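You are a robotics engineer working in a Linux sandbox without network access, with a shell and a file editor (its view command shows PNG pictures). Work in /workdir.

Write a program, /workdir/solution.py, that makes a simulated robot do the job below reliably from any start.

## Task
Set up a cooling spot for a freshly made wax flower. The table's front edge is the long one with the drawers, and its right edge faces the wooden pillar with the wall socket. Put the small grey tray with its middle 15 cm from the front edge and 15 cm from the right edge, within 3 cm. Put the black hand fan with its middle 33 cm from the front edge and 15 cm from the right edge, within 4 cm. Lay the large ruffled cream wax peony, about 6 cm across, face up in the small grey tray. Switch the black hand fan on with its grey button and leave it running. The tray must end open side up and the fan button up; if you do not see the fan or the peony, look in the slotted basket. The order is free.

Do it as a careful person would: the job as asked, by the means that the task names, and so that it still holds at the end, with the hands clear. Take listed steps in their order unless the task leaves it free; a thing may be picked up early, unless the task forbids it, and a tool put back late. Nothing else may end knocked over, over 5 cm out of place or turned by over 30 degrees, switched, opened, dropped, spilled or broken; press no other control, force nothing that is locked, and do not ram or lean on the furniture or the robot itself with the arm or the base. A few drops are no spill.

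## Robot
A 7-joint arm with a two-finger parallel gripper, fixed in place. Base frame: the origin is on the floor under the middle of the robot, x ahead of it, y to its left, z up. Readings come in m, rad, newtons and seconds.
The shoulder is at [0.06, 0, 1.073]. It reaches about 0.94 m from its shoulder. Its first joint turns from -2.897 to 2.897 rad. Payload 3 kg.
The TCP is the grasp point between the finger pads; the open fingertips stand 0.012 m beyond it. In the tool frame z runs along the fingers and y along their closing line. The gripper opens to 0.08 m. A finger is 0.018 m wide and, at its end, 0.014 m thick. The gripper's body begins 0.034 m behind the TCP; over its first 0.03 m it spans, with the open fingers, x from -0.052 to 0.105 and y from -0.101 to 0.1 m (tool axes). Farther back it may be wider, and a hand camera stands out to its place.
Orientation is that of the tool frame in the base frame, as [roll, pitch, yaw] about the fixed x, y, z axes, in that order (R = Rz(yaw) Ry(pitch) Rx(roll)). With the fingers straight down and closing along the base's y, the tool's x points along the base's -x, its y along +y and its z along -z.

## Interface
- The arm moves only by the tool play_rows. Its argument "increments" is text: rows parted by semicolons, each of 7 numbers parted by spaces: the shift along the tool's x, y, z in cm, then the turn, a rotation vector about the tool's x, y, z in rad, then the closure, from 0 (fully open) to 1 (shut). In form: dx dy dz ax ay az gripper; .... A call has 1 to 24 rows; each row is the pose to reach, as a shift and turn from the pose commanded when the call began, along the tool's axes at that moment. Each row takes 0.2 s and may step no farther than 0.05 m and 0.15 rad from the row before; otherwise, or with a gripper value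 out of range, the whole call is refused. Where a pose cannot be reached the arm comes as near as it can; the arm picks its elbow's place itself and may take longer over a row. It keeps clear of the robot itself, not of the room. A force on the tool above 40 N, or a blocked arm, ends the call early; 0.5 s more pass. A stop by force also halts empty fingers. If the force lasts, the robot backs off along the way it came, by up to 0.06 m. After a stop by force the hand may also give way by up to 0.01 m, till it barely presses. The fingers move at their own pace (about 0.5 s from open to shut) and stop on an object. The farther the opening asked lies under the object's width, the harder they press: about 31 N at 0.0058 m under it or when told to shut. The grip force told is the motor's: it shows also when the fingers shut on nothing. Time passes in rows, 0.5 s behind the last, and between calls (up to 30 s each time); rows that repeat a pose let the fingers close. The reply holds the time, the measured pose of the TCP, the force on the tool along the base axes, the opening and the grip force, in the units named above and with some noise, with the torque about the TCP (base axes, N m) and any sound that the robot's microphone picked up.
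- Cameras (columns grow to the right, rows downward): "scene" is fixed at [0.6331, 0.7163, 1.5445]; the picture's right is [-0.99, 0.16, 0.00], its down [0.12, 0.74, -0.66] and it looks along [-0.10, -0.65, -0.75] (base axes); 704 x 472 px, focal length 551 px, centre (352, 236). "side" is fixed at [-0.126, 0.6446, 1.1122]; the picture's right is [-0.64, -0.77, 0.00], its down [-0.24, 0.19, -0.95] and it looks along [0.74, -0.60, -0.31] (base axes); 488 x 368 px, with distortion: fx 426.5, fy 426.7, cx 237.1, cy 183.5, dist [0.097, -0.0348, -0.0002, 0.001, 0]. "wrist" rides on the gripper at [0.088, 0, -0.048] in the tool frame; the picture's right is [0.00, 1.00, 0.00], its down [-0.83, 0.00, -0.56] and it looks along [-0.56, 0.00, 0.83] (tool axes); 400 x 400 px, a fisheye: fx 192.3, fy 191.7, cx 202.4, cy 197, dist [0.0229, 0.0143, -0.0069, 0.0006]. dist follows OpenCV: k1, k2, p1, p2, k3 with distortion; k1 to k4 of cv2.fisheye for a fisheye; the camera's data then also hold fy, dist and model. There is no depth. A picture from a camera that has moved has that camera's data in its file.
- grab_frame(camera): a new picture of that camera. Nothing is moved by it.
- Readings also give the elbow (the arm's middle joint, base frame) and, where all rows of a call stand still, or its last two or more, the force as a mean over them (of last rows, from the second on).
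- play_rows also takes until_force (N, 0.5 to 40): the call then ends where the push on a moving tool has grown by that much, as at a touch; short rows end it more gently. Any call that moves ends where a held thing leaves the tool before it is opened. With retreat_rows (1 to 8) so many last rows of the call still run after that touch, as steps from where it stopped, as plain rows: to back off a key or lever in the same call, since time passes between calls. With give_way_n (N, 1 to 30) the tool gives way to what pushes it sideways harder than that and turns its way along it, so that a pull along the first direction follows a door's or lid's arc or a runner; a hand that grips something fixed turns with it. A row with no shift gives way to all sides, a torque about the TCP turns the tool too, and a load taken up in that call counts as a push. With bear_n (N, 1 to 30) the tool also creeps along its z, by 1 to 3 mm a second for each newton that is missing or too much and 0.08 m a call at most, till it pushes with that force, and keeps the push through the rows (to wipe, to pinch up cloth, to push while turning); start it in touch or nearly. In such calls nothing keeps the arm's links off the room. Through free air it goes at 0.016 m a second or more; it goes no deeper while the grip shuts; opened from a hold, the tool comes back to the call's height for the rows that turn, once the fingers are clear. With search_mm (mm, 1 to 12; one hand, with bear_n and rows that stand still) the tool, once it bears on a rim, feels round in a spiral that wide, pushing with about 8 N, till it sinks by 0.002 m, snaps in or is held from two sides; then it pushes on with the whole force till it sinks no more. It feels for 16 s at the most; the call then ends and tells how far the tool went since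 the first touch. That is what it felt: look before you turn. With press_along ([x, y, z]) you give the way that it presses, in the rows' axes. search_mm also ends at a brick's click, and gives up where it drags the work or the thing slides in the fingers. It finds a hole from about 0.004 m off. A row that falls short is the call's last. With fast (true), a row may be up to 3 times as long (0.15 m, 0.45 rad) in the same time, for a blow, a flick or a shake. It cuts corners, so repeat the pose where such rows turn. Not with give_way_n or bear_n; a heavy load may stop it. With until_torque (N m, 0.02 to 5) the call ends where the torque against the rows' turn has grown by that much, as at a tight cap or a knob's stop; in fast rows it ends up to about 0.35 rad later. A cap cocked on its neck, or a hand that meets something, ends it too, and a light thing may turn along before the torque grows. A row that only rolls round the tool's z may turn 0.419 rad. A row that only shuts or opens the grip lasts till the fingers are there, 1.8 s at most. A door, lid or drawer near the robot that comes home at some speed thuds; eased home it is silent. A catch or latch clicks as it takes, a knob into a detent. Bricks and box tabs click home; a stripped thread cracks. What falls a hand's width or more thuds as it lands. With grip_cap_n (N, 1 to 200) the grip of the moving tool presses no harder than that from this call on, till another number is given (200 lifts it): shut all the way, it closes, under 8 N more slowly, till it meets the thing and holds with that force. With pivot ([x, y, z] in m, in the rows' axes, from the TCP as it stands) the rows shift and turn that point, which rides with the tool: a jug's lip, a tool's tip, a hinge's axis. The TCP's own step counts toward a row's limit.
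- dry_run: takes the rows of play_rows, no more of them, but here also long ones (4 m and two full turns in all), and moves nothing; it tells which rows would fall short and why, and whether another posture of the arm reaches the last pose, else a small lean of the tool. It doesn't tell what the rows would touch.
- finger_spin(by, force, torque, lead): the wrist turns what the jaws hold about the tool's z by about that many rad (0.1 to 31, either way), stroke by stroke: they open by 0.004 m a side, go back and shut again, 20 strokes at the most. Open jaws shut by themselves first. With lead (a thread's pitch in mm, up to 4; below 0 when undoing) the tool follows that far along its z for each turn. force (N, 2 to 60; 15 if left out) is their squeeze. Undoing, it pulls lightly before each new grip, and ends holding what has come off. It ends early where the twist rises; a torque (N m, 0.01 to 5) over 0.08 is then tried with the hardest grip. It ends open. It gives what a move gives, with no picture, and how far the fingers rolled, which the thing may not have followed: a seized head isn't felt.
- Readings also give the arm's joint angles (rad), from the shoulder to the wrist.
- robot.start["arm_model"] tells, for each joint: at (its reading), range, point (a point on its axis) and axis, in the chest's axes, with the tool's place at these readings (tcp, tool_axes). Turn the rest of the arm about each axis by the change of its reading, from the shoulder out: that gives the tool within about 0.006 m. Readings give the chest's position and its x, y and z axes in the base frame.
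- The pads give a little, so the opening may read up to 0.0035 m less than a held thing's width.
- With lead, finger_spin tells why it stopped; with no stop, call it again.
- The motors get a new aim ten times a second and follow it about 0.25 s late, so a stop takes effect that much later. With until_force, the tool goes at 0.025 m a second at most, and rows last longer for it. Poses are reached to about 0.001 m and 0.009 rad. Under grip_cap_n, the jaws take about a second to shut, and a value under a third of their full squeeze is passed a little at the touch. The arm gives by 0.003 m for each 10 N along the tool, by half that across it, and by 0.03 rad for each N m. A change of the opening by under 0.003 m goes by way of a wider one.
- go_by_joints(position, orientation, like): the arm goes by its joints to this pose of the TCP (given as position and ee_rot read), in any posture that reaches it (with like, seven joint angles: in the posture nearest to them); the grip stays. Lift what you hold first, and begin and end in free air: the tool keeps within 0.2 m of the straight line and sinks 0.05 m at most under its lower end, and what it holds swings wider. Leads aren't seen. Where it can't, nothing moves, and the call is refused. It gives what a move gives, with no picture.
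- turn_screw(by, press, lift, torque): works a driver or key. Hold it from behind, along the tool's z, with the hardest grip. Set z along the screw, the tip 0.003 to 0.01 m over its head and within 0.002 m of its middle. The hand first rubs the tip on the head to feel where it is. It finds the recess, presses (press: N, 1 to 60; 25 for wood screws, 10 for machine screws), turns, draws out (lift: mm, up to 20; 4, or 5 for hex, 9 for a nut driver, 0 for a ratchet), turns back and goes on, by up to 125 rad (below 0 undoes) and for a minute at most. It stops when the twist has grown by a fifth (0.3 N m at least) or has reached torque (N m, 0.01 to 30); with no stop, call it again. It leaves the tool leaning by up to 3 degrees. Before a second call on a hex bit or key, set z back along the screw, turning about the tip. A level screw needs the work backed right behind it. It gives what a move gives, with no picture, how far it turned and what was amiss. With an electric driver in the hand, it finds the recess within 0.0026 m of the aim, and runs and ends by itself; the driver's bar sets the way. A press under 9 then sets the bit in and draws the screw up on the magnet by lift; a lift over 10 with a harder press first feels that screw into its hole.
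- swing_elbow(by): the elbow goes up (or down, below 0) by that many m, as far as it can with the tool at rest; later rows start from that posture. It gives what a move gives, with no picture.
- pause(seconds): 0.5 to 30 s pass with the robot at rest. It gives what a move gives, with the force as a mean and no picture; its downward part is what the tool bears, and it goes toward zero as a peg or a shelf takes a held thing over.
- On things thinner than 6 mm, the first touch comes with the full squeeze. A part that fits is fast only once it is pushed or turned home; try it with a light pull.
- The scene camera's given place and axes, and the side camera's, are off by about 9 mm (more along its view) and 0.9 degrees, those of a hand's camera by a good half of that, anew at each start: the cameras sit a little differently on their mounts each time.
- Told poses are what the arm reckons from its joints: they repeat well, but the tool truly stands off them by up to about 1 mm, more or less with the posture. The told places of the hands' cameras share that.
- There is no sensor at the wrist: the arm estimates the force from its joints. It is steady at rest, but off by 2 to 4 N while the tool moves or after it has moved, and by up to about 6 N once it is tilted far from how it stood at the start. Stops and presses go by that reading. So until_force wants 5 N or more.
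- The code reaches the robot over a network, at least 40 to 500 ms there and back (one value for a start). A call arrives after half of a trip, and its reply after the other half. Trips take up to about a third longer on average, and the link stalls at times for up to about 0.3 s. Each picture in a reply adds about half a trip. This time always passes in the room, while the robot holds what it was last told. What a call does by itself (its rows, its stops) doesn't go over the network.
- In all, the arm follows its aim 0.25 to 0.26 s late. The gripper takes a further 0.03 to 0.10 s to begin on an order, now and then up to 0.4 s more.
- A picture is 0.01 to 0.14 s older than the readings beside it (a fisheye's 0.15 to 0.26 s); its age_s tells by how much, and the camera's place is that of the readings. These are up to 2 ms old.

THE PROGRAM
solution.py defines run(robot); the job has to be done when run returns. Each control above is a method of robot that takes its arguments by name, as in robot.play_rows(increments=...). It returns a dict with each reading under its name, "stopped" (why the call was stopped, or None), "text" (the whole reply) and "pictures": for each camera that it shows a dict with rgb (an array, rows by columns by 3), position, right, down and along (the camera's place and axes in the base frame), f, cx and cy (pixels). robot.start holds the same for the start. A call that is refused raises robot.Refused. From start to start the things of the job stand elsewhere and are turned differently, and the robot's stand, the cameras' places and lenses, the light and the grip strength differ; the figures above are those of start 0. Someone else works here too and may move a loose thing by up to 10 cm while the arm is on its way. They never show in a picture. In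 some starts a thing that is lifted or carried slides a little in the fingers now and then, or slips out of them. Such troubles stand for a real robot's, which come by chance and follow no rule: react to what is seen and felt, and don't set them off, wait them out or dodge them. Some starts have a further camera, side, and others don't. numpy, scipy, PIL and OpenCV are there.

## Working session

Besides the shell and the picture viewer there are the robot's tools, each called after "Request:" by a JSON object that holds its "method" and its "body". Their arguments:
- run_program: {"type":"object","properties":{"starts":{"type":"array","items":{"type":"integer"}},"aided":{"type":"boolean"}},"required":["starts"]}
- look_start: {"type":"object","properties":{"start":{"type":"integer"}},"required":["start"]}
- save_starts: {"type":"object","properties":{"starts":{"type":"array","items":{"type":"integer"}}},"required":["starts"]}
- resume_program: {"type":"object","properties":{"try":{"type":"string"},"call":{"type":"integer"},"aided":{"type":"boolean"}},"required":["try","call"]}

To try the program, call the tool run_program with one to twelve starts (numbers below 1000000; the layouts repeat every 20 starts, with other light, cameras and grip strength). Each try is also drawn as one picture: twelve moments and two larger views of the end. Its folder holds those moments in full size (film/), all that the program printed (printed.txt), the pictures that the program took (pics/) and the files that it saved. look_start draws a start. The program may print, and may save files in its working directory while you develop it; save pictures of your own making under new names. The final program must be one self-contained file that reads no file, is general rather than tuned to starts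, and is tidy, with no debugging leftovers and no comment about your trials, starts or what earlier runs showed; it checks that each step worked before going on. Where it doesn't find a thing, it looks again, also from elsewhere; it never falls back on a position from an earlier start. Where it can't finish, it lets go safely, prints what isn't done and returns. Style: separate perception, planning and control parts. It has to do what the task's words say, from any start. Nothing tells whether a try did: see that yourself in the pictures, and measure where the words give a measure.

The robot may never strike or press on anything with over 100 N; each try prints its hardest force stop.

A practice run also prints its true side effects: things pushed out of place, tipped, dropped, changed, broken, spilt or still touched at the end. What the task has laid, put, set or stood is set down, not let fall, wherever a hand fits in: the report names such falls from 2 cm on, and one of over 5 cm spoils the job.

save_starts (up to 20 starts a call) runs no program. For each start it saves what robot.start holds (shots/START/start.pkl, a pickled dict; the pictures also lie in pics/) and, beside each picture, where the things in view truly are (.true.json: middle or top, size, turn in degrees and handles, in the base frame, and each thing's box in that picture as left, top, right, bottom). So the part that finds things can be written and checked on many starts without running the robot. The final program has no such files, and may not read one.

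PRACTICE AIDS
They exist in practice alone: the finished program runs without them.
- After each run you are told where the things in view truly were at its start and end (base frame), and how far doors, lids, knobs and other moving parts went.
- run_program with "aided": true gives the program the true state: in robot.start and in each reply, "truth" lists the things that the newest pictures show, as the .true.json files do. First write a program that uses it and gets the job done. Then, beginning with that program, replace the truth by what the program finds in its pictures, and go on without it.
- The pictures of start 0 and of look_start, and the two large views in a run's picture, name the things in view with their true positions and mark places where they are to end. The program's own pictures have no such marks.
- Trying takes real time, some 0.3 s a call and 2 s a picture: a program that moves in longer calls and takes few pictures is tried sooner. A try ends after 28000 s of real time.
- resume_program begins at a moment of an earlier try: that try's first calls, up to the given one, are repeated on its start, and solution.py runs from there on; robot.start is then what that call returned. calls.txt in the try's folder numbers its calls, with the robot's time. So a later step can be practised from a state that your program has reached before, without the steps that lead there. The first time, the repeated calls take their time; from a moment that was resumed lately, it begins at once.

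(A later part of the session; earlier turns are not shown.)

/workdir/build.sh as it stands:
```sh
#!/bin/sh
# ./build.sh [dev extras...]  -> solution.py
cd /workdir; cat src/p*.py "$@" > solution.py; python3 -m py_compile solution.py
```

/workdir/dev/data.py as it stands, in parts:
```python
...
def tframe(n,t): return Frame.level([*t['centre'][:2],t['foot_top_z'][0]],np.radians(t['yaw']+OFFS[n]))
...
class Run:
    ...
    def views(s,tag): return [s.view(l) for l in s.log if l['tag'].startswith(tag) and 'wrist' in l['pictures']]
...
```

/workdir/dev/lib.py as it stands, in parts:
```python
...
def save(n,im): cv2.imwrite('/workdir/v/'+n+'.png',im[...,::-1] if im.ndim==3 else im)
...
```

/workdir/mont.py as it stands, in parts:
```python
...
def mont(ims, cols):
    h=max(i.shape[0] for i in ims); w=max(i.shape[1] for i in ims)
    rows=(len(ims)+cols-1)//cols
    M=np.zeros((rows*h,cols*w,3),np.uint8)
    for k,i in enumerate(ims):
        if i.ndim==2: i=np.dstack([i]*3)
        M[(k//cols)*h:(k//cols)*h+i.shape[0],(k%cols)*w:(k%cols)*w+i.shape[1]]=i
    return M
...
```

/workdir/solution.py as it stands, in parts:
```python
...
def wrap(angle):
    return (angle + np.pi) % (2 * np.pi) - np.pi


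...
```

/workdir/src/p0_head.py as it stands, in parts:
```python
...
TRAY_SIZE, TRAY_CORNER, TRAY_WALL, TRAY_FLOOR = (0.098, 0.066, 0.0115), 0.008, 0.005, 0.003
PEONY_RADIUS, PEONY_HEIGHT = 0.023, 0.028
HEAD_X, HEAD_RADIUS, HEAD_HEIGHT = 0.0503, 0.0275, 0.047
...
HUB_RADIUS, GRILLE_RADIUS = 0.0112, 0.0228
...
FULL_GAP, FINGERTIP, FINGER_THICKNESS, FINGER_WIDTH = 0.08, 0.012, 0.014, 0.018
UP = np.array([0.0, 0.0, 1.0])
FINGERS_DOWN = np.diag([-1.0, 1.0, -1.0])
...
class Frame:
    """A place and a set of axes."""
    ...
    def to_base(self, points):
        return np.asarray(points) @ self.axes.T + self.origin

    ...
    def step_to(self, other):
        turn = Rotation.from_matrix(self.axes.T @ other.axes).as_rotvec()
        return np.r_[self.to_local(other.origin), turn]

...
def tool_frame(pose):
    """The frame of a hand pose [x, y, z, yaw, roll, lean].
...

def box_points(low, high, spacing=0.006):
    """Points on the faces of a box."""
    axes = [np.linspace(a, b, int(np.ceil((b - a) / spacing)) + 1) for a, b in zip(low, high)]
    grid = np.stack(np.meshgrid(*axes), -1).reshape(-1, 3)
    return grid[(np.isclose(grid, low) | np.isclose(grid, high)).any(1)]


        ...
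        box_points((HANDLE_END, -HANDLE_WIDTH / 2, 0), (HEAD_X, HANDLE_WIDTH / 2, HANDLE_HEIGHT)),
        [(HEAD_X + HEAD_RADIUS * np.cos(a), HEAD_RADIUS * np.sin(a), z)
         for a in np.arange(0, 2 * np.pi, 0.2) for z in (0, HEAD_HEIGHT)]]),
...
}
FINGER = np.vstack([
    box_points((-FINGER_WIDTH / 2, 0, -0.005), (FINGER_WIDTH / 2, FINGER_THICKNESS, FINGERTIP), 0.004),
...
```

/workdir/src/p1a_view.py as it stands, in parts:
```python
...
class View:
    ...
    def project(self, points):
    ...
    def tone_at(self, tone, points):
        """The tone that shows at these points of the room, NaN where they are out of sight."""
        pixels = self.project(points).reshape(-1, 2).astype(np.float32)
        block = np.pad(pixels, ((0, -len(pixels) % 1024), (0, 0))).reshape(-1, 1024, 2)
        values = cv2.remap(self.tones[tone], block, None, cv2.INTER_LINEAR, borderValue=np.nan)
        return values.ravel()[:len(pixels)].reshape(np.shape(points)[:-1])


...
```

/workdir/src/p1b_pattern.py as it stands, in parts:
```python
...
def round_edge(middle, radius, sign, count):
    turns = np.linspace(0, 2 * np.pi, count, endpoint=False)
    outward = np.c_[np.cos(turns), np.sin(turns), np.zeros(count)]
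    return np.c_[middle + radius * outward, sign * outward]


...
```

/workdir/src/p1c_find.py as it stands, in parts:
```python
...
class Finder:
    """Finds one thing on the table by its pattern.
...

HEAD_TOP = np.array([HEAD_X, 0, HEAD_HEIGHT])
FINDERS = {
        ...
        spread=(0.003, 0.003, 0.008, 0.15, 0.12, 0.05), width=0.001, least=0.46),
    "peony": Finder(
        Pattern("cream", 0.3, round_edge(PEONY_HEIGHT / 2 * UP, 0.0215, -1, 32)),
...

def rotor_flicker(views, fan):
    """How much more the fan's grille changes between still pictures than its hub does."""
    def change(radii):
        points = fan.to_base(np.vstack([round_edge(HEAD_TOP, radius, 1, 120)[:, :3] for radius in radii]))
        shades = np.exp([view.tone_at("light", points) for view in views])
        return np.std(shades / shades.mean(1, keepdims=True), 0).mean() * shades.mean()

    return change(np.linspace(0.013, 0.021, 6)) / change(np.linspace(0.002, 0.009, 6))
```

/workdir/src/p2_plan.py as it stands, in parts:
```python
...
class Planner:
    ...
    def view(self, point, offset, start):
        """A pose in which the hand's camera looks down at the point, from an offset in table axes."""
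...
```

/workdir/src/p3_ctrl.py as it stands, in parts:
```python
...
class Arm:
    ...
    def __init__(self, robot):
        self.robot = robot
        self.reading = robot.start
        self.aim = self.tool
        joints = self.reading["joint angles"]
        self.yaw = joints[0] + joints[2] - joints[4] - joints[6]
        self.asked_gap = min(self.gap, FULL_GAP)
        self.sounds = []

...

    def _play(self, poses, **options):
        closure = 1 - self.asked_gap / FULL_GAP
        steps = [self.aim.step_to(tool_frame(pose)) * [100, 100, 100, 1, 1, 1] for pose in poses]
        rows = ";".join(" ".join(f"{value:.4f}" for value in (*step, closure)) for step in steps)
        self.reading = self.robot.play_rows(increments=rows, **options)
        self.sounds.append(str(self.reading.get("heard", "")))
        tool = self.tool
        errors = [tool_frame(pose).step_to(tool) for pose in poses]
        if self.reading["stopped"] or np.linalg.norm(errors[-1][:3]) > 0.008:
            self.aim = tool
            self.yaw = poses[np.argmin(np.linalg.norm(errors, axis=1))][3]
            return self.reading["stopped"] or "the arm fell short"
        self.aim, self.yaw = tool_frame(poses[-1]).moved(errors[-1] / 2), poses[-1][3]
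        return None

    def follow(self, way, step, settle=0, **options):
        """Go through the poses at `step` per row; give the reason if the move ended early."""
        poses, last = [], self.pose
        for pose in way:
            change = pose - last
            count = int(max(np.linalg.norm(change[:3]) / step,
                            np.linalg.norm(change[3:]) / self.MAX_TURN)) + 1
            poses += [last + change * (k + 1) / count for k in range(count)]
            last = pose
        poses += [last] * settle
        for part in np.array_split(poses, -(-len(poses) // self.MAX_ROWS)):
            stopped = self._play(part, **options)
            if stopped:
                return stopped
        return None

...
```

```bash
cd /workdir
grep -v '^  [0-9]' runs/009_start0/out.txt | grep -v '^==' | head -60; echo; grep -v '^  [0-9]' runs/009_start1/out.txt | grep -v '^==' | cut -c1-130| uniq | head -70
```

```text
   fit 3 0.56 moved 0.5
   fit 3 0.56 moved 0.4
   fit 3 0.39 moved 1.4
   fit 3 0.14 moved 0.1
   fit 3 0.24 moved 0.6
   fit 3 0.13 moved 0.1
   fit 3 0.40 moved 0.5
   fit 3 0.24 moved 1.9
   fit 3 0.22 moved 3.1
   fit 3 0.25 moved 0.8
   fit 3 0.18 moved 0.1
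   fit 3 0.11 moved 3.9
   fit 3 0.43 moved 1.6
   fit 3 0.43 moved 3.4
   fit 3 0.43 moved 1.2
   fit 3 0.43 moved 19.3
   fit 3 0.43 moved 1.6
   fit 3 0.16 moved 4.5
   fit 3 0.31 moved 2.1
   fit 3 0.31 moved 2.3
   fit 3 0.31 moved 30.1
   fit 3 0.19 moved 14.5
   fit 3 0.19 moved 5.7
   fit 3 0.19 moved 10.0
   fit 3 0.60 moved 0.1
LOC basket [0.498 0.154 0.   ] yaw 90 tilt 0 err   cal [ 1.1  9.7  4.7 -0.8  2.1 -4.6]
TABLE [0.282 0.055 0.76 ] 0.307233681735444
   fit 3 0.60 moved 0.3
LOC tray [0.234 0.319 0.   ] yaw 161 tilt 0 err [-0.9 -0.8  0. ] 0 cal [ 0.5  9.5  4.7 -0.8  3.3 -5.8]
   fit 1 0.59 moved 0.6
TRUTH tray [0.515, 0.376, 0.766] -> [0.432, 0.206, 0.766] -110.0 0
   fit 3 0.60 moved 0.2
LOC tray [0.15 0.15 0.  ] yaw 160 tilt 0 err [-1.2  0.   0. ] 0 cal [ 0.5  9.3  5.  -0.9  3.3 -5.7]
   fit 3 0.57 moved 1.3
LOC fan [0.518 0.183 0.048] yaw 77 tilt 1 err [-1.6 -0.8 -0.1] 0 cal [ 0.5  9.2  5.3 -0.9  3.2 -6. ]
   fit 1 0.47 moved 0.5
TRUTH fan [0.801, 0.242, 0.831] -> [0.612, 0.207, 0.783] -110.0 0
   fit 3 0.58 moved 0.3
LOC fan [ 0.33  0.15 -0.  ] yaw 70 tilt 1 err [-1.  -0.7 -0.4] 0 cal [ 0.6  9.1  5.4 -1.1  2.5 -6. ]
   fit 3 0.34 moved 7.2
LOC peony [0.517 0.071 0.051] yaw 0 tilt 0 err [-0.8 -0.1  0. ] 0 cal [ 0.7  9.1  5.2 -1.5  2.3 -5.6]
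   fit 1 0.33 moved 1.5
TRUTH peony [0.799, 0.129, 0.826] -> [0.419, 0.211, 0.796] 2.0 0
   fit 1 0.63 moved 1.4
TRUTH tray [0.432, 0.206, 0.766] -> [0.429, 0.208, 0.766] -109.0 0
TRUTH peony [0.419, 0.211, 0.796] -> [0.418, 0.21, 0.778] 2.0 0
   fit 3 0.40 moved 15.8
LOC peony [0.135 0.155 0.003] yaw 70 tilt 0 err [-2.   0.2 -1. ] 0 cal [ 0.7  9.1  5.2 -1.5  2.3 -5.6]
   fit 3 0.58 moved 0.4
LOC fan [ 0.33   0.149 -0.   ] yaw 70 tilt 0 err [-1.2 -1.  -0.1] 0 cal [ 0.7  9.1  5.2 -1.5  2.3 -5.6]
FLICKER 2.1683977
   fit 3 0.63 moved 3.5
LOC tray [0.147 0.152 0.   ] yaw 160 tilt 0 err [-1.3 -0.3  0. ] 0 cal [ 0.7  9.1  5.2 -1.5  2.3 -5.6]
   fit 3 0.58 moved 0.3
LOC fan [ 0.329  0.149 -0.   ] yaw 70 tilt 1 err [-1.5 -1.  -0.1] 0 cal [ 0.7  9.1  5.2 -1.5  2.3 -5.6]
   fit 3 0.39 moved 0.3
LOC peony [0.135 0.155 0.003] yaw 70 tilt 0 err [-2.2  0.4 -1.2] 0 cal [ 0.7  9.1  5.2 -1.5  2.3 -5.6]
   fit 3 0.58 moved 0.1
LOC fan [ 0.329  0.149 -0.   ] yaw 70 tilt 1 err [-1.6 -0.9 -0.1] 0 cal [ 0.7  9.1  5.2 -1.5  2.3 -5.6]
FLICKER 1.3517135

   fit 3 0.58 moved 0.2
   fit 3 0.58 moved 0.3
   fit 3 0.40 moved 0.5
   fit 3 0.24 moved 0.5
   fit 3 0.16 moved 0.2
   fit 3 0.13 moved 0.8
   fit 3 0.44 moved 0.2
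   fit 3 0.25 moved 1.8
   fit 3 0.24 moved 1.8
   fit 3 0.24 moved 14.4
   fit 3 0.25 moved 5.5
   fit 3 0.23 moved 0.7
   fit 3 0.42 moved 1.8
   fit 3 0.42 moved 2.5
   fit 3 0.42 moved 1.8
   fit 3 0.42 moved 19.3
   fit 3 0.20 moved 10.1
   fit 3 0.30 moved 0.6
   fit 3 0.30 moved 18.4
   fit 3 0.19 moved 3.5
   fit 3 0.19 moved 0.8
   fit 3 0.19 moved 0.5
   fit 3 0.60 moved 0.1
LOC basket [0.498 0.153 0.   ] yaw 89 tilt 0 err   cal [  1.9  -0.3   7.6   1.5  -4.9 -10.5]
TABLE [0.092 0.311 0.76 ] 45.463827951384445
   fit 3 0.61 moved 0.6
LOC tray [0.238 0.3   0.   ] yaw -199 tilt 0 err [0.7 1.  0. ] 0 cal [  1.8  -0.2   7.3   1.3  -4.7 -10.6]
   fit 1 0.63 moved 1.0
TRUTH tray [0.044, 0.69, 0.766] -> [0.089, 0.524, 0.766] -64.0 0
   fit 3 0.60 moved 2.0
LOC tray [0.15  0.152 0.   ] yaw -200 tilt 0 err [0.4 0.6 0. ] 0 cal [ 1.7  0.1  7.3  2.2 -4.6 -9.7]
   fit 3 0.56 moved 1.2
LOC fan [0.518 0.183 0.048] yaw 76 tilt 0 err [1.  0.6 0. ] 0 cal [ 1.8 -0.1  7.2  1.9 -5.1 -9.5]
   fit 1 0.55 moved 0.4
TRUTH fan [0.324, 0.808, 0.831] -> [0.216, 0.651, 0.783] -74.0 0
   fit 3 0.56 moved 0.3
LOC fan [ 0.33  0.15 -0.  ] yaw 60 tilt 1 err [ 0.7  0.8 -0.2] 0 cal [ 1.8 -0.1  7.2  1.9 -5.2 -9.3]
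   fit 3 0.34 moved 8.4
LOC peony [0.516 0.07  0.05 ] yaw 0 tilt 0 err [ 0.8  1.5 -0.6] 0 cal [ 1.8  0.   7.1  2.4 -5.  -9.1]
   fit 1 0.33 moved 3.1
TRUTH peony [0.403, 0.727, 0.826] -> [0.165, 0.609, 0.773] -116.0 166
   fit 3 0.02 moved 8.0
   fit 3 0.37 moved 0.4
   fit 3 0.37 moved 0.5
   fit 3 0.37 moved 5.9
   fit 3 0.37 moved 2.4
   fit 3 0.37 moved 2.5
LOC peony [0.264 0.157 0.005] yaw 0 tilt 0 err [-0.3  0.6 12.5] 166 cal [ 1.8  0.   7.1  2.4 -5.  -9.1]
   fit 1 0.39 moved 0.6
TRUTH peony [0.165, 0.609, 0.773] -> [0.09, 0.525, 0.788] -55.0 160
   fit 1 0.48 moved 1.4
TRUTH peony [0.09, 0.525, 0.788] -> [0.093, 0.525, 0.777] -56.0 166
   fit 3 0.35 moved 2.0
LOC peony [0.152 0.151 0.012] yaw 60 tilt 0 err [-1.6  0.5 14.9] 166 cal [ 1.8  0.   7.1  2.4 -5.  -9.1]
   fit 3 0.35 moved 0.1
LOC peony [0.152 0.151 0.012] yaw 60 tilt 0 err [-1.6  0.6 14.9] 166 cal [ 1.8  0.   7.1  2.4 -5.  -9.1]
   fit 3 0.35 moved 0.2
LOC peony [0.152 0.151 0.011] yaw 60 tilt 0 err [-1.5  0.5 14.3] 166 cal [ 1.8  0.   7.1  2.4 -5.  -9.1]
   fit 3 0.35 moved 0.2
LOC peony [0.153 0.151 0.012] yaw 60 tilt 0 err [-1.5  0.7 14.9] 166 cal [ 1.8  0.   7.1  2.4 -5.  -9.1]
   fit 3 0.57 moved 0.2
LOC fan [0.33 0.15 0.  ] yaw 60 tilt 0 err [0.5 0.9 0.2] 0 cal [ 1.8  0.   7.1  2.4 -5.  -9.1]
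FLICKER 1.1445342
   fit 1 0.52 moved 0.2
   fit 3 0.56 moved 0.3
LOC fan [0.331 0.15  0.   ] yaw 60 tilt 0 err [0.6 0.2 0.1] 0 cal [ 1.8  0.   7.1  2.4 -5.  -9.1]
FLICKER 1.3205379
   fit 1 0.53 moved 0.3
   fit 3 0.56 moved 0.1
LOC fan [0.331 0.15  0.   ] yaw 60 tilt 1 err [0.6 0.3 0.1] 0 cal [ 1.8  0.   7.1  2.4 -5.  -9.1]
```

View /workdir/runs/009_start1/film.png

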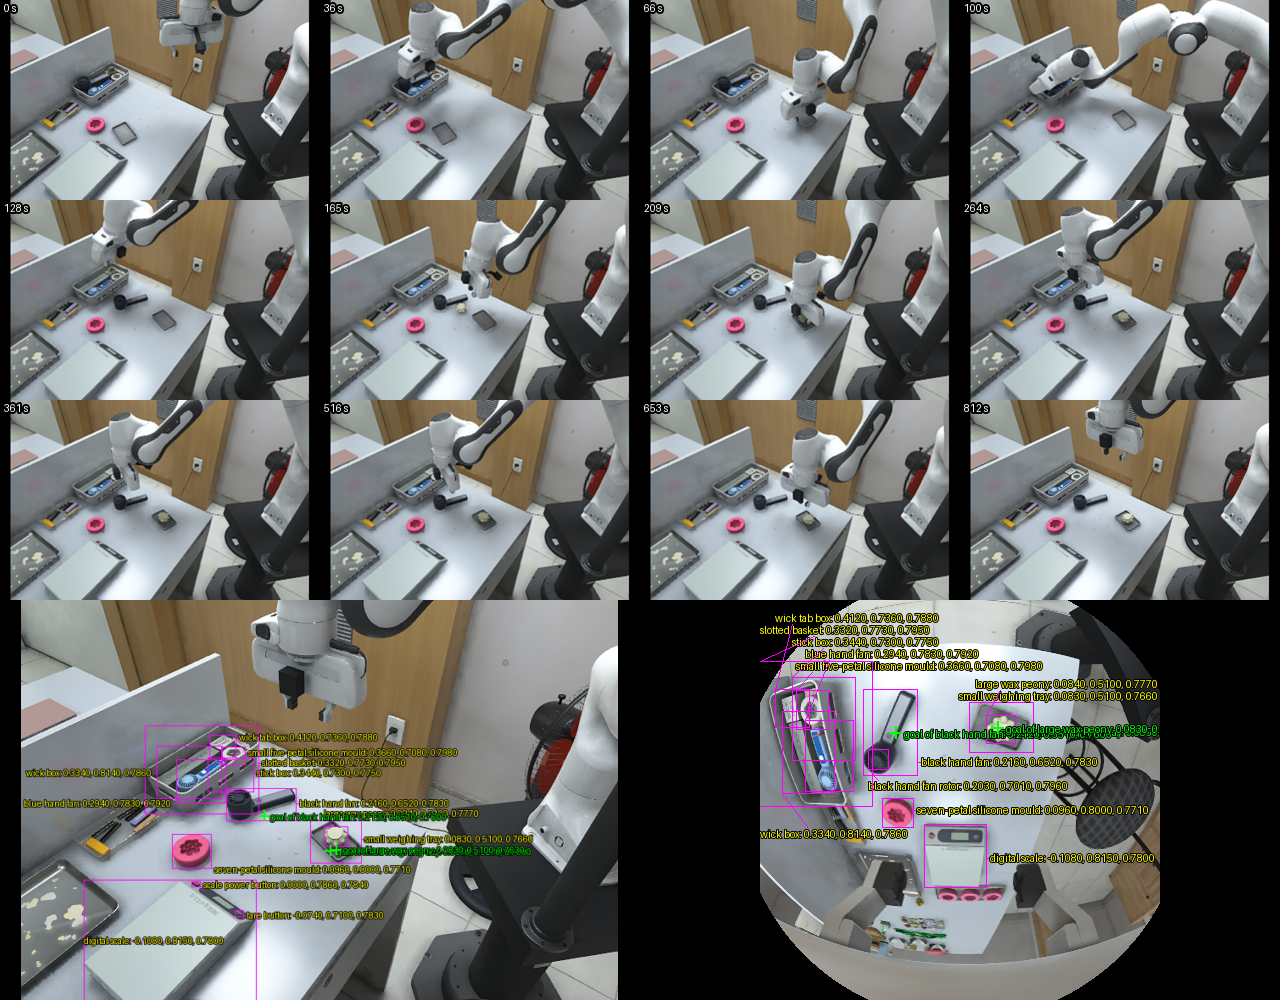

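```bash
cd /workdir && grep -n -A22 '_pick peony' runs/009_start1/out.txt | head -48 | sed -E 's/\[(-?[0-9.]+, ){6}-?[0-9.]+\]//' | cut -c1-190; grep FLICKER runs/009_start*/out.txt | cut -d' ' -f2 | tr '\n' ' '
cd dev; cat > s7.py <<'E'
from data import *
ims=[]
for d,k in (('009_start0',0),('009_start0',1),('009_start0',2),('009_start1',0),('009_start1',1)):
    r=Run(d,cal=False); vs=r.views('fan_runs')[5*k:5*k+5]; F=tframe('fan',vs[0].T['fan']); c=vs[0].project(F.to_base(HEAD_TOP)).astype(int)
    cr=[v.rgb[max(c[1]-80,0):c[1]+80,c[0]-80:c[0]+80].astype(float) for v in vs]
    ims+=[np.clip(cr[0]*2,0,255).astype(np.uint8)]+[np.clip(128+6*(cr[i]*cr[0].mean()/cr[i].mean()-cr[i-1]*cr[0].mean()/cr[i-1].mean()),0,255).astype(np.uint8) for i in (1,2,3,4)]
r=Run('009_start1',cal=False)
for v in r.views('look peony')[3:8]:
    c=v.project(np.array(v.T['peony']['centre'])).astype(int); ims.append(cv2.resize(v.rgb[c[1]-40:c[1]+40,c[0]-40:c[0]+40],None,fx=2,fy=2))
save('a',mont(ims,10))
E
python3 s7.py
```

```text
103:== _pick peony
104-  137.7 [ 0.38   0.639  0.943  3.936  0.003 -0.251] err [ 0.2 -0.1  0.1] [2.5, 0.3, 1.5] 0.0622 0.1   
105-  142.3 [0.351 0.65  0.943 1.957 0.    0.04 ] err [0.1 0.1 0.1] [2.4, 0.6, 0.2] 0.0622 0.0   
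106-  146.6 [0.404 0.729 0.898 0.793 0.    0.209] err [ 0.1 -0.   0. ] [2.7, 1.2, 1.1] 0.0622 0.0   
107-== still_there peony
108-   fit 1 0.33 moved 3.1
109-  148.2 [0.404 0.729 0.858 0.793 0.    0.209] err [-0.1  0.7  0.1] [2.3, 1.3, 0.6] 0.0622 0.1   
110-  152.2 [0.39  0.742 0.846 0.793 0.    0.209] err [ 0.5  0.  -0.2] [1.5, 1.0, 0.8] 0.0622 0.0   
111-  156.2 [0.394 0.738 0.828 0.793 0.    0.209] err [ 0.  -0.2  0.4] [3.8, 0.8, -0.6] 0.0622 0.1   
112-  158.3 [0.394 0.738 0.828 0.791 0.001 0.21 ] err [ 0.  -0.3 -0.2] [3.6, 0.8, 0.6] 0.0459 12.6   
113-  159.9 [0.394 0.738 0.863 0.793 0.001 0.209] err [-0.2  0.2 -0.1] [3.1, 1.0, 0.5] 0.0459 12.2   
114-== _set_down peony
115-  163.6 [0.176 0.587 0.888 1.634 0.001 0.209] err [-0.2  0.1 -0.9] [2.4, 1.7, 0.3] 0.0456 14.7   
116-  164.9 [0.077 0.518 0.799 2.016 0.002 0.209] err [60.4 45.  90.6] [-0.3, 2.7, 2.7] 0.0297 0.0   stopped in row 4: the held thing left the tool; the commanded pose is now the measured on
117-== let_go
118-  170.0 [ 0.138  0.564  0.846  1.773 -0.002  0.22 ] err [ 2.7 -0.4 -0.3] [2.4, 1.4, 1.2] 0.0 30.3   
119-  175.1 [ 0.138  0.564  0.802  1.773 -0.002  0.22 ] err [ 1.9  0.  -1.3] [1.6, 0.3, 1.6] 0.0 29.1   
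120-  177.9 [ 0.138  0.564  0.76   1.773 -0.002  0.22 ] err [ 1.1 -0.1 25.6] [2.7, 2.0, 3.4] 0.0 29.6   stopped in row 11: the force on the tool changed by as much as was asked; the commande
121-== _release
122-  179.6 [ 0.139  0.563  0.846  1.771 -0.004  0.22 ] err [-0.7 -0.2 -0.8] [0.4, 1.0, 1.1] 0.0 29.6   
123-== look peony
124-  182.4 [ 0.102  0.654  0.874  1.841  0.    -0.5  ] err [ 0.3  0.1 -0. ] [1.1, 0.3, 1.8] 0.0 30.2   
125-TRUTH peony [0.403, 0.727, 0.826] -> [0.165, 0.609, 0.773] -116.0 166
--
136:== _pick peony
137-  190.7 [ 0.206  0.602  0.89   1.317 -0.001 -0.248] err [-0.  -0.2  0.2] [1.1, 1.8, 2.3] 0.0619 0.1   
138-  192.6 [0.165 0.61  0.851 1.055 0.    0.   ] err [0.3 0.3 0.4] [0.3, 1.5, 2.0] 0.0619 0.1   
139-== still_there peony
140-   fit 1 0.39 moved 0.6
141-  194.2 [0.165 0.61  0.811 1.055 0.    0.   ] err [ 0.2 -0.  -0.1] [0.2, 0.7, 1.8] 0.0619 0.1   
142-  197.9 [0.165 0.61  0.781 1.055 0.    0.   ] err [0.4 0.5 0.3] [0.5, 1.4, 1.9] 0.0619 0.1   
143-  200.0 [ 0.165  0.61   0.782  1.054 -0.    -0.002] err [ 0.2  0.3 -0.1] [0.2, 1.1, 1.3] 0.0462 12.6   
144-  201.3 [ 0.165  0.61   0.802  1.054 -0.    -0.002] err [-0.1 -0.5 -1. ] [1.9, 2.5, -0.2] 0.0462 12.4   
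145-== _set_down peony
146-  205.7 [ 0.089  0.525  0.797  2.101 -0.001 -0.003] err [-0.5 -0.3 -0.2] [2.0, 1.9, 1.7] 0.0448 14.2   
147-== still_there tray
148-TRUTH peony [0.165, 0.609, 0.773] -> [0.09, 0.525, 0.788] -55.0 160
149-   fit 1 0.48 moved 1.4
150-  209.0 [ 0.089  0.525  0.774  2.101 -0.001 -0.003] err [-0.5  0.1 12.5] [0.9, 1.6, 3.2] 0.0448 14.4   stopped in row 12: the force on the tool changed by as much as was asked; the comma
151-  210.8 [ 0.089  0.525  0.774  2.101 -0.001 -0.003] err [ 0.   0.3 12.4] [0.4, 1.2, 3.4] 0.0448 13.8   stopped in row 5: the force on the tool changed by as much as was asked; the comman
152-== _release
153-  212.2 [ 0.089  0.526  0.786  2.1   -0.004 -0.002] err [ 0.   0.  -0.1] [0.5, 0.9, 1.8] 0.0546 0.0   
154-  213.9 [ 0.089  0.526  0.846  2.1   -0.004 -0.002] err [-0.4  0.1  0.3] [1.2, 1.3, 1.0] 0.0546 0.0   
155-== look peony
156-  216.3 [ 0.015  0.598  0.876  2.364  0.    -0.5  ] err [-0.1 -0.6 -0.7] [0.3, 0.8, 2.2] 0.0546 0.1   
157-TRUTH peony [0.09, 0.525, 0.788] -> [0.093, 0.525, 0.777] -56.0 166
158-  218.6 [-0.005  0.534  0.882  2.364  0.    -0.25 ] err [ 0.6 -0.5  0.3] [1.6, 0.5, 1.9] 0.0546 0.0   
--
2.1683977 1.3517135 8.00995 8.017099 1.1445342 1.3205379 1.0878092 1.352501 1.182058 2.3000658 2.0997388 2.196951 
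```

View /workdir/v/a.png

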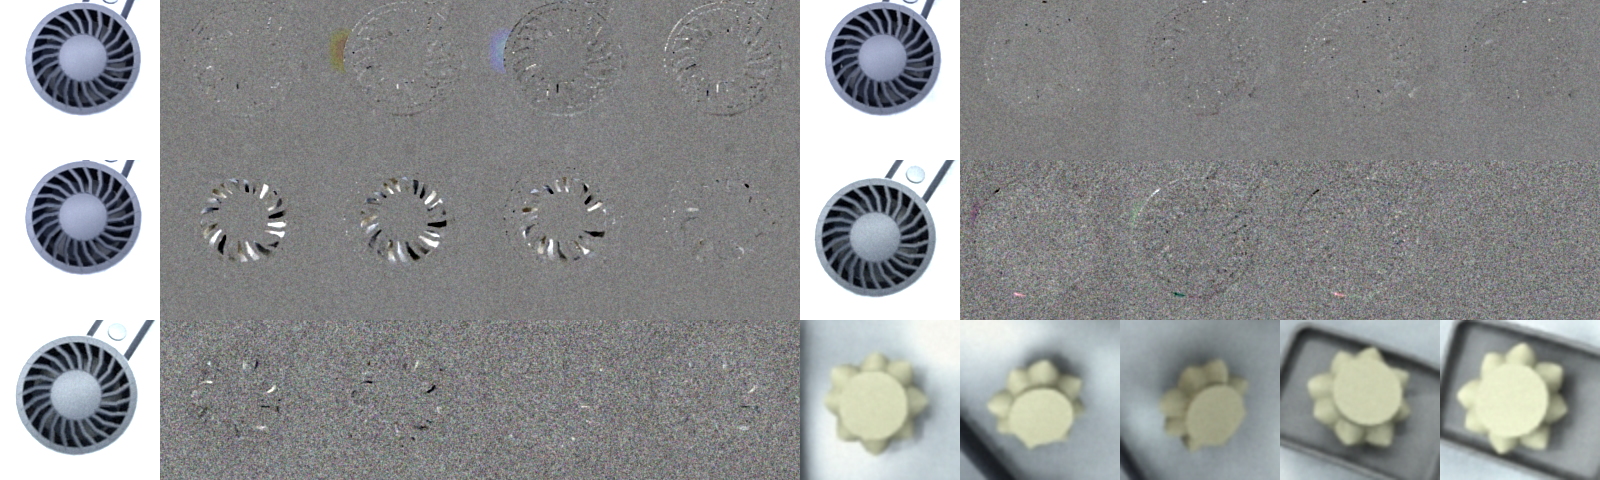

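```bash
cd /workdir && python3 - <<'E'
s=open('src/p0_head.py').read()
s=s.replace("PEONY_RADIUS, PEONY_HEIGHT = 0.023, 0.028","PEONY_RADIUS, PEONY_HEIGHT, PEONY_WIDEST_AT = 0.023, 0.028, 0.007")
s=s.replace('''def box_points(''','''def subdivided(start, way, shift, turn):
    """Poses along the way that lie no more than `shift` and `turn` apart."""
    poses = []
    for a, b in zip([start, *way], way):
        count = int(max(np.linalg.norm((b - a)[:3]) / shift, np.linalg.norm((b - a)[3:]) / turn)) + 1
        poses += list(np.linspace(a, b, count + 1)[1:])
    return poses


def ring_points(middle, radius, count=30):
    turns = np.linspace(0, 2 * np.pi, count, endpoint=False)
    return middle + radius * np.c_[np.cos(turns), np.sin(turns), np.zeros(count)]


def box_points(''',1)
a=s.index('        [(HEAD_X + HEAD_RADIUS * np.cos(a)'); b=s.index('FINGER = np.vstack')
s=s[:a]+'''        *[ring_points((HEAD_X, 0, z), HEAD_RADIUS) for z in (0, HEAD_HEIGHT / 2, HEAD_HEIGHT)]]),
    "peony": np.vstack([ring_points(z * UP, radius) for z, radius in (
        (0, 0.016), (PEONY_WIDEST_AT, PEONY_RADIUS), (0.02, 0.0175), (PEONY_HEIGHT, 0.007))]),
}
'''+s[b:]
open('src/p0_head.py','w').write(s)

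s=open('src/p1b_pattern.py').read()
s=s.replace('''    turns = np.linspace(0, 2 * np.pi, count, endpoint=False)
    outward = np.c_[np.cos(turns), np.sin(turns), np.zeros(count)]
    return np.c_[middle + radius * outward, sign * outward]''','''    return np.c_[ring_points(middle, radius, count), ring_points(0, sign, count)]''')
open('src/p1b_pattern.py','w').write(s)

s=open('src/p1c_find.py').read()
a=s.index("def rotor_flicker")
s=s[:a]+'''def rotor_flicker(views, fan):
    """How much more the fan's grille changes between still pictures than its hub does."""
    def changes(inner, outer):
        points = fan.to_base(np.vstack([ring_points(HEAD_TOP, radius, 200)
                                        for radius in np.linspace(inner, outer, 12)]))
        shades = np.exp([views[0].shade_of(view, points) for view in views])
        shaken = [np.exp(views[0].tone_at("light", points + shake)) for shake in ring_points(0, 0.0004, 4)]
        harmless = np.c_[np.ones(len(points)), shades.mean(0), shaken[0] - shaken[2], shaken[1] - shaken[3]]
        left = shades.T - harmless @ np.linalg.lstsq(harmless, shades.T, rcond=None)[0]
        return np.median(left.std(0))

    return changes(HUB_RADIUS + 0.002, GRILLE_RADIUS - 0.001) / changes(0.003, HUB_RADIUS - 0.002)


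'''
s=s.replace("np.exp([views[0].shade_of(view, points) for view in views])",'np.exp([view.tone_at("light", points) for view in views])')
s=s.replace('''HEAD_TOP = np.array(''','''class PeonyFinder(Finder):
    """The peony's outline is the same either way up, but its back is a smooth disc."""

    FACE_DOWN = Frame((PEONY_HEIGHT / 2 + PEONY_WIDEST_AT) * UP, FINGERS_DOWN)

    def _face_up(self, frame):
        return frame @ self.FACE_DOWN if frame.tilt > np.pi / 2 else frame

    def find(self, views, table, expected):
        frame = super().find(views, table, self._face_up(expected))
        if frame is None:
            return None
        middle = frame.to_base(np.vstack([ring_points(self.FACE_DOWN.origin, radius)
                                          for radius in (0.003, 0.006, 0.009)]))
        ruffles = np.median([np.nanstd(view.tone_at("light", middle)) for view in views])
        return frame @ self.FACE_DOWN if ruffles < 0.035 else frame

    def confirms(self, view, frame):
        return super().confirms(view, self._face_up(frame))


HEAD_TOP = np.array(''')
s=s.replace('"peony": Finder(','"peony": PeonyFinder(')
open('src/p1c_find.py','w').write(s)

s=open('src/p3_ctrl.py').read()
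a=s.index("        poses, last = [], self.pose"); b=s.index("        for part in np.array_split")
s=s[:a]+"        poses = subdivided(self.pose, way, step, self.MAX_TURN) + [way[-1]] * settle\n"+s[b:]
s=s.replace('''    def _play(self, poses, **options):
        closure = 1 - self.asked_gap / FULL_GAP
        steps = [self.aim.step_to(tool_frame(pose)) * [100, 100, 100, 1, 1, 1] for pose in poses]
        rows = ";".join(" ".join(f"{value:.4f}" for value in (*step, closure)) for step in steps)
        self.reading = self.robot.play_rows(increments=rows, **options)
        self.sounds.append(str(self.reading.get("heard", "")))
''','''    def _rows(self, poses):
        closure = 1 - self.asked_gap / FULL_GAP
        steps = [self.aim.step_to(tool_frame(pose)) * [100, 100, 100, 1, 1, 1] for pose in poses]
        return ";".join(" ".join(f"{value:.4f}" for value in (*step, closure)) for step in steps)

    def reaches(self, pose):
        rows = self._rows(np.linspace(self.pose, pose, 13)[1:])
        return not self.robot.dry_run(increments=rows)["would fall short"]

    def _play(self, poses, **options):
        self.reading = self.robot.play_rows(increments=self._rows(poses), **options)
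        self.clicks += "click" in str(self.reading.get("heard", ""))
''').replace("self.sounds = []","self.clicks = 0")
open('src/p3_ctrl.py','w').write(s)
E
grep -h -A3 -i 'fall short' runs/00[2-6]*/printed.txt | cut -c1-600 | head -12; sed -n 95,112p runs/009_start1/calls.txt | cut -c1-120
```

```text
{'stopped': None, 'text': 'would fall short: row 1 (row 1: joint 2 at its end (1 is at the shoulder); short by 0.039 m and 0.0 rad; no clear posture reaches the last pose from here)', 'would fall short': 'row 1 (row 1: joint 2 at its end (1 is at the shoulder); short by 0.039 m and 0.0 rad; no clear posture reaches the last pose from here)', 'truth': [{'name': 'small weighing tray', 'centre': [0.515, 0.376, 0.766], 'size': [0.066, 0.098, 0.012], 'yaw': -109.0, 'tilt': 0, 'foot_top_z': [0.76, 0.771]}, {'name': 'white desk top', 'top': [0.49, 0.25, 0.76], 'size': [0.34, 0.38], 'yaw': -90.0}, {'n
95 190.7 s play_rows
96 192.6 s play_rows
97 192.8 s grab_frame
98 194.2 s play_rows
99 197.9 s play_rows
100 200.0 s play_rows
101 201.3 s play_rows
102 205.7 s play_rows
103 205.8 s grab_frame
104 209.0 s play_rows
105 210.8 s play_rows
106 212.2 s play_rows
107 213.9 s play_rows
108 216.3 s play_rows
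109 216.5 s grab_frame
110 218.6 s play_rows
111 218.8 s grab_frame
112 220.9 s play_rows
```

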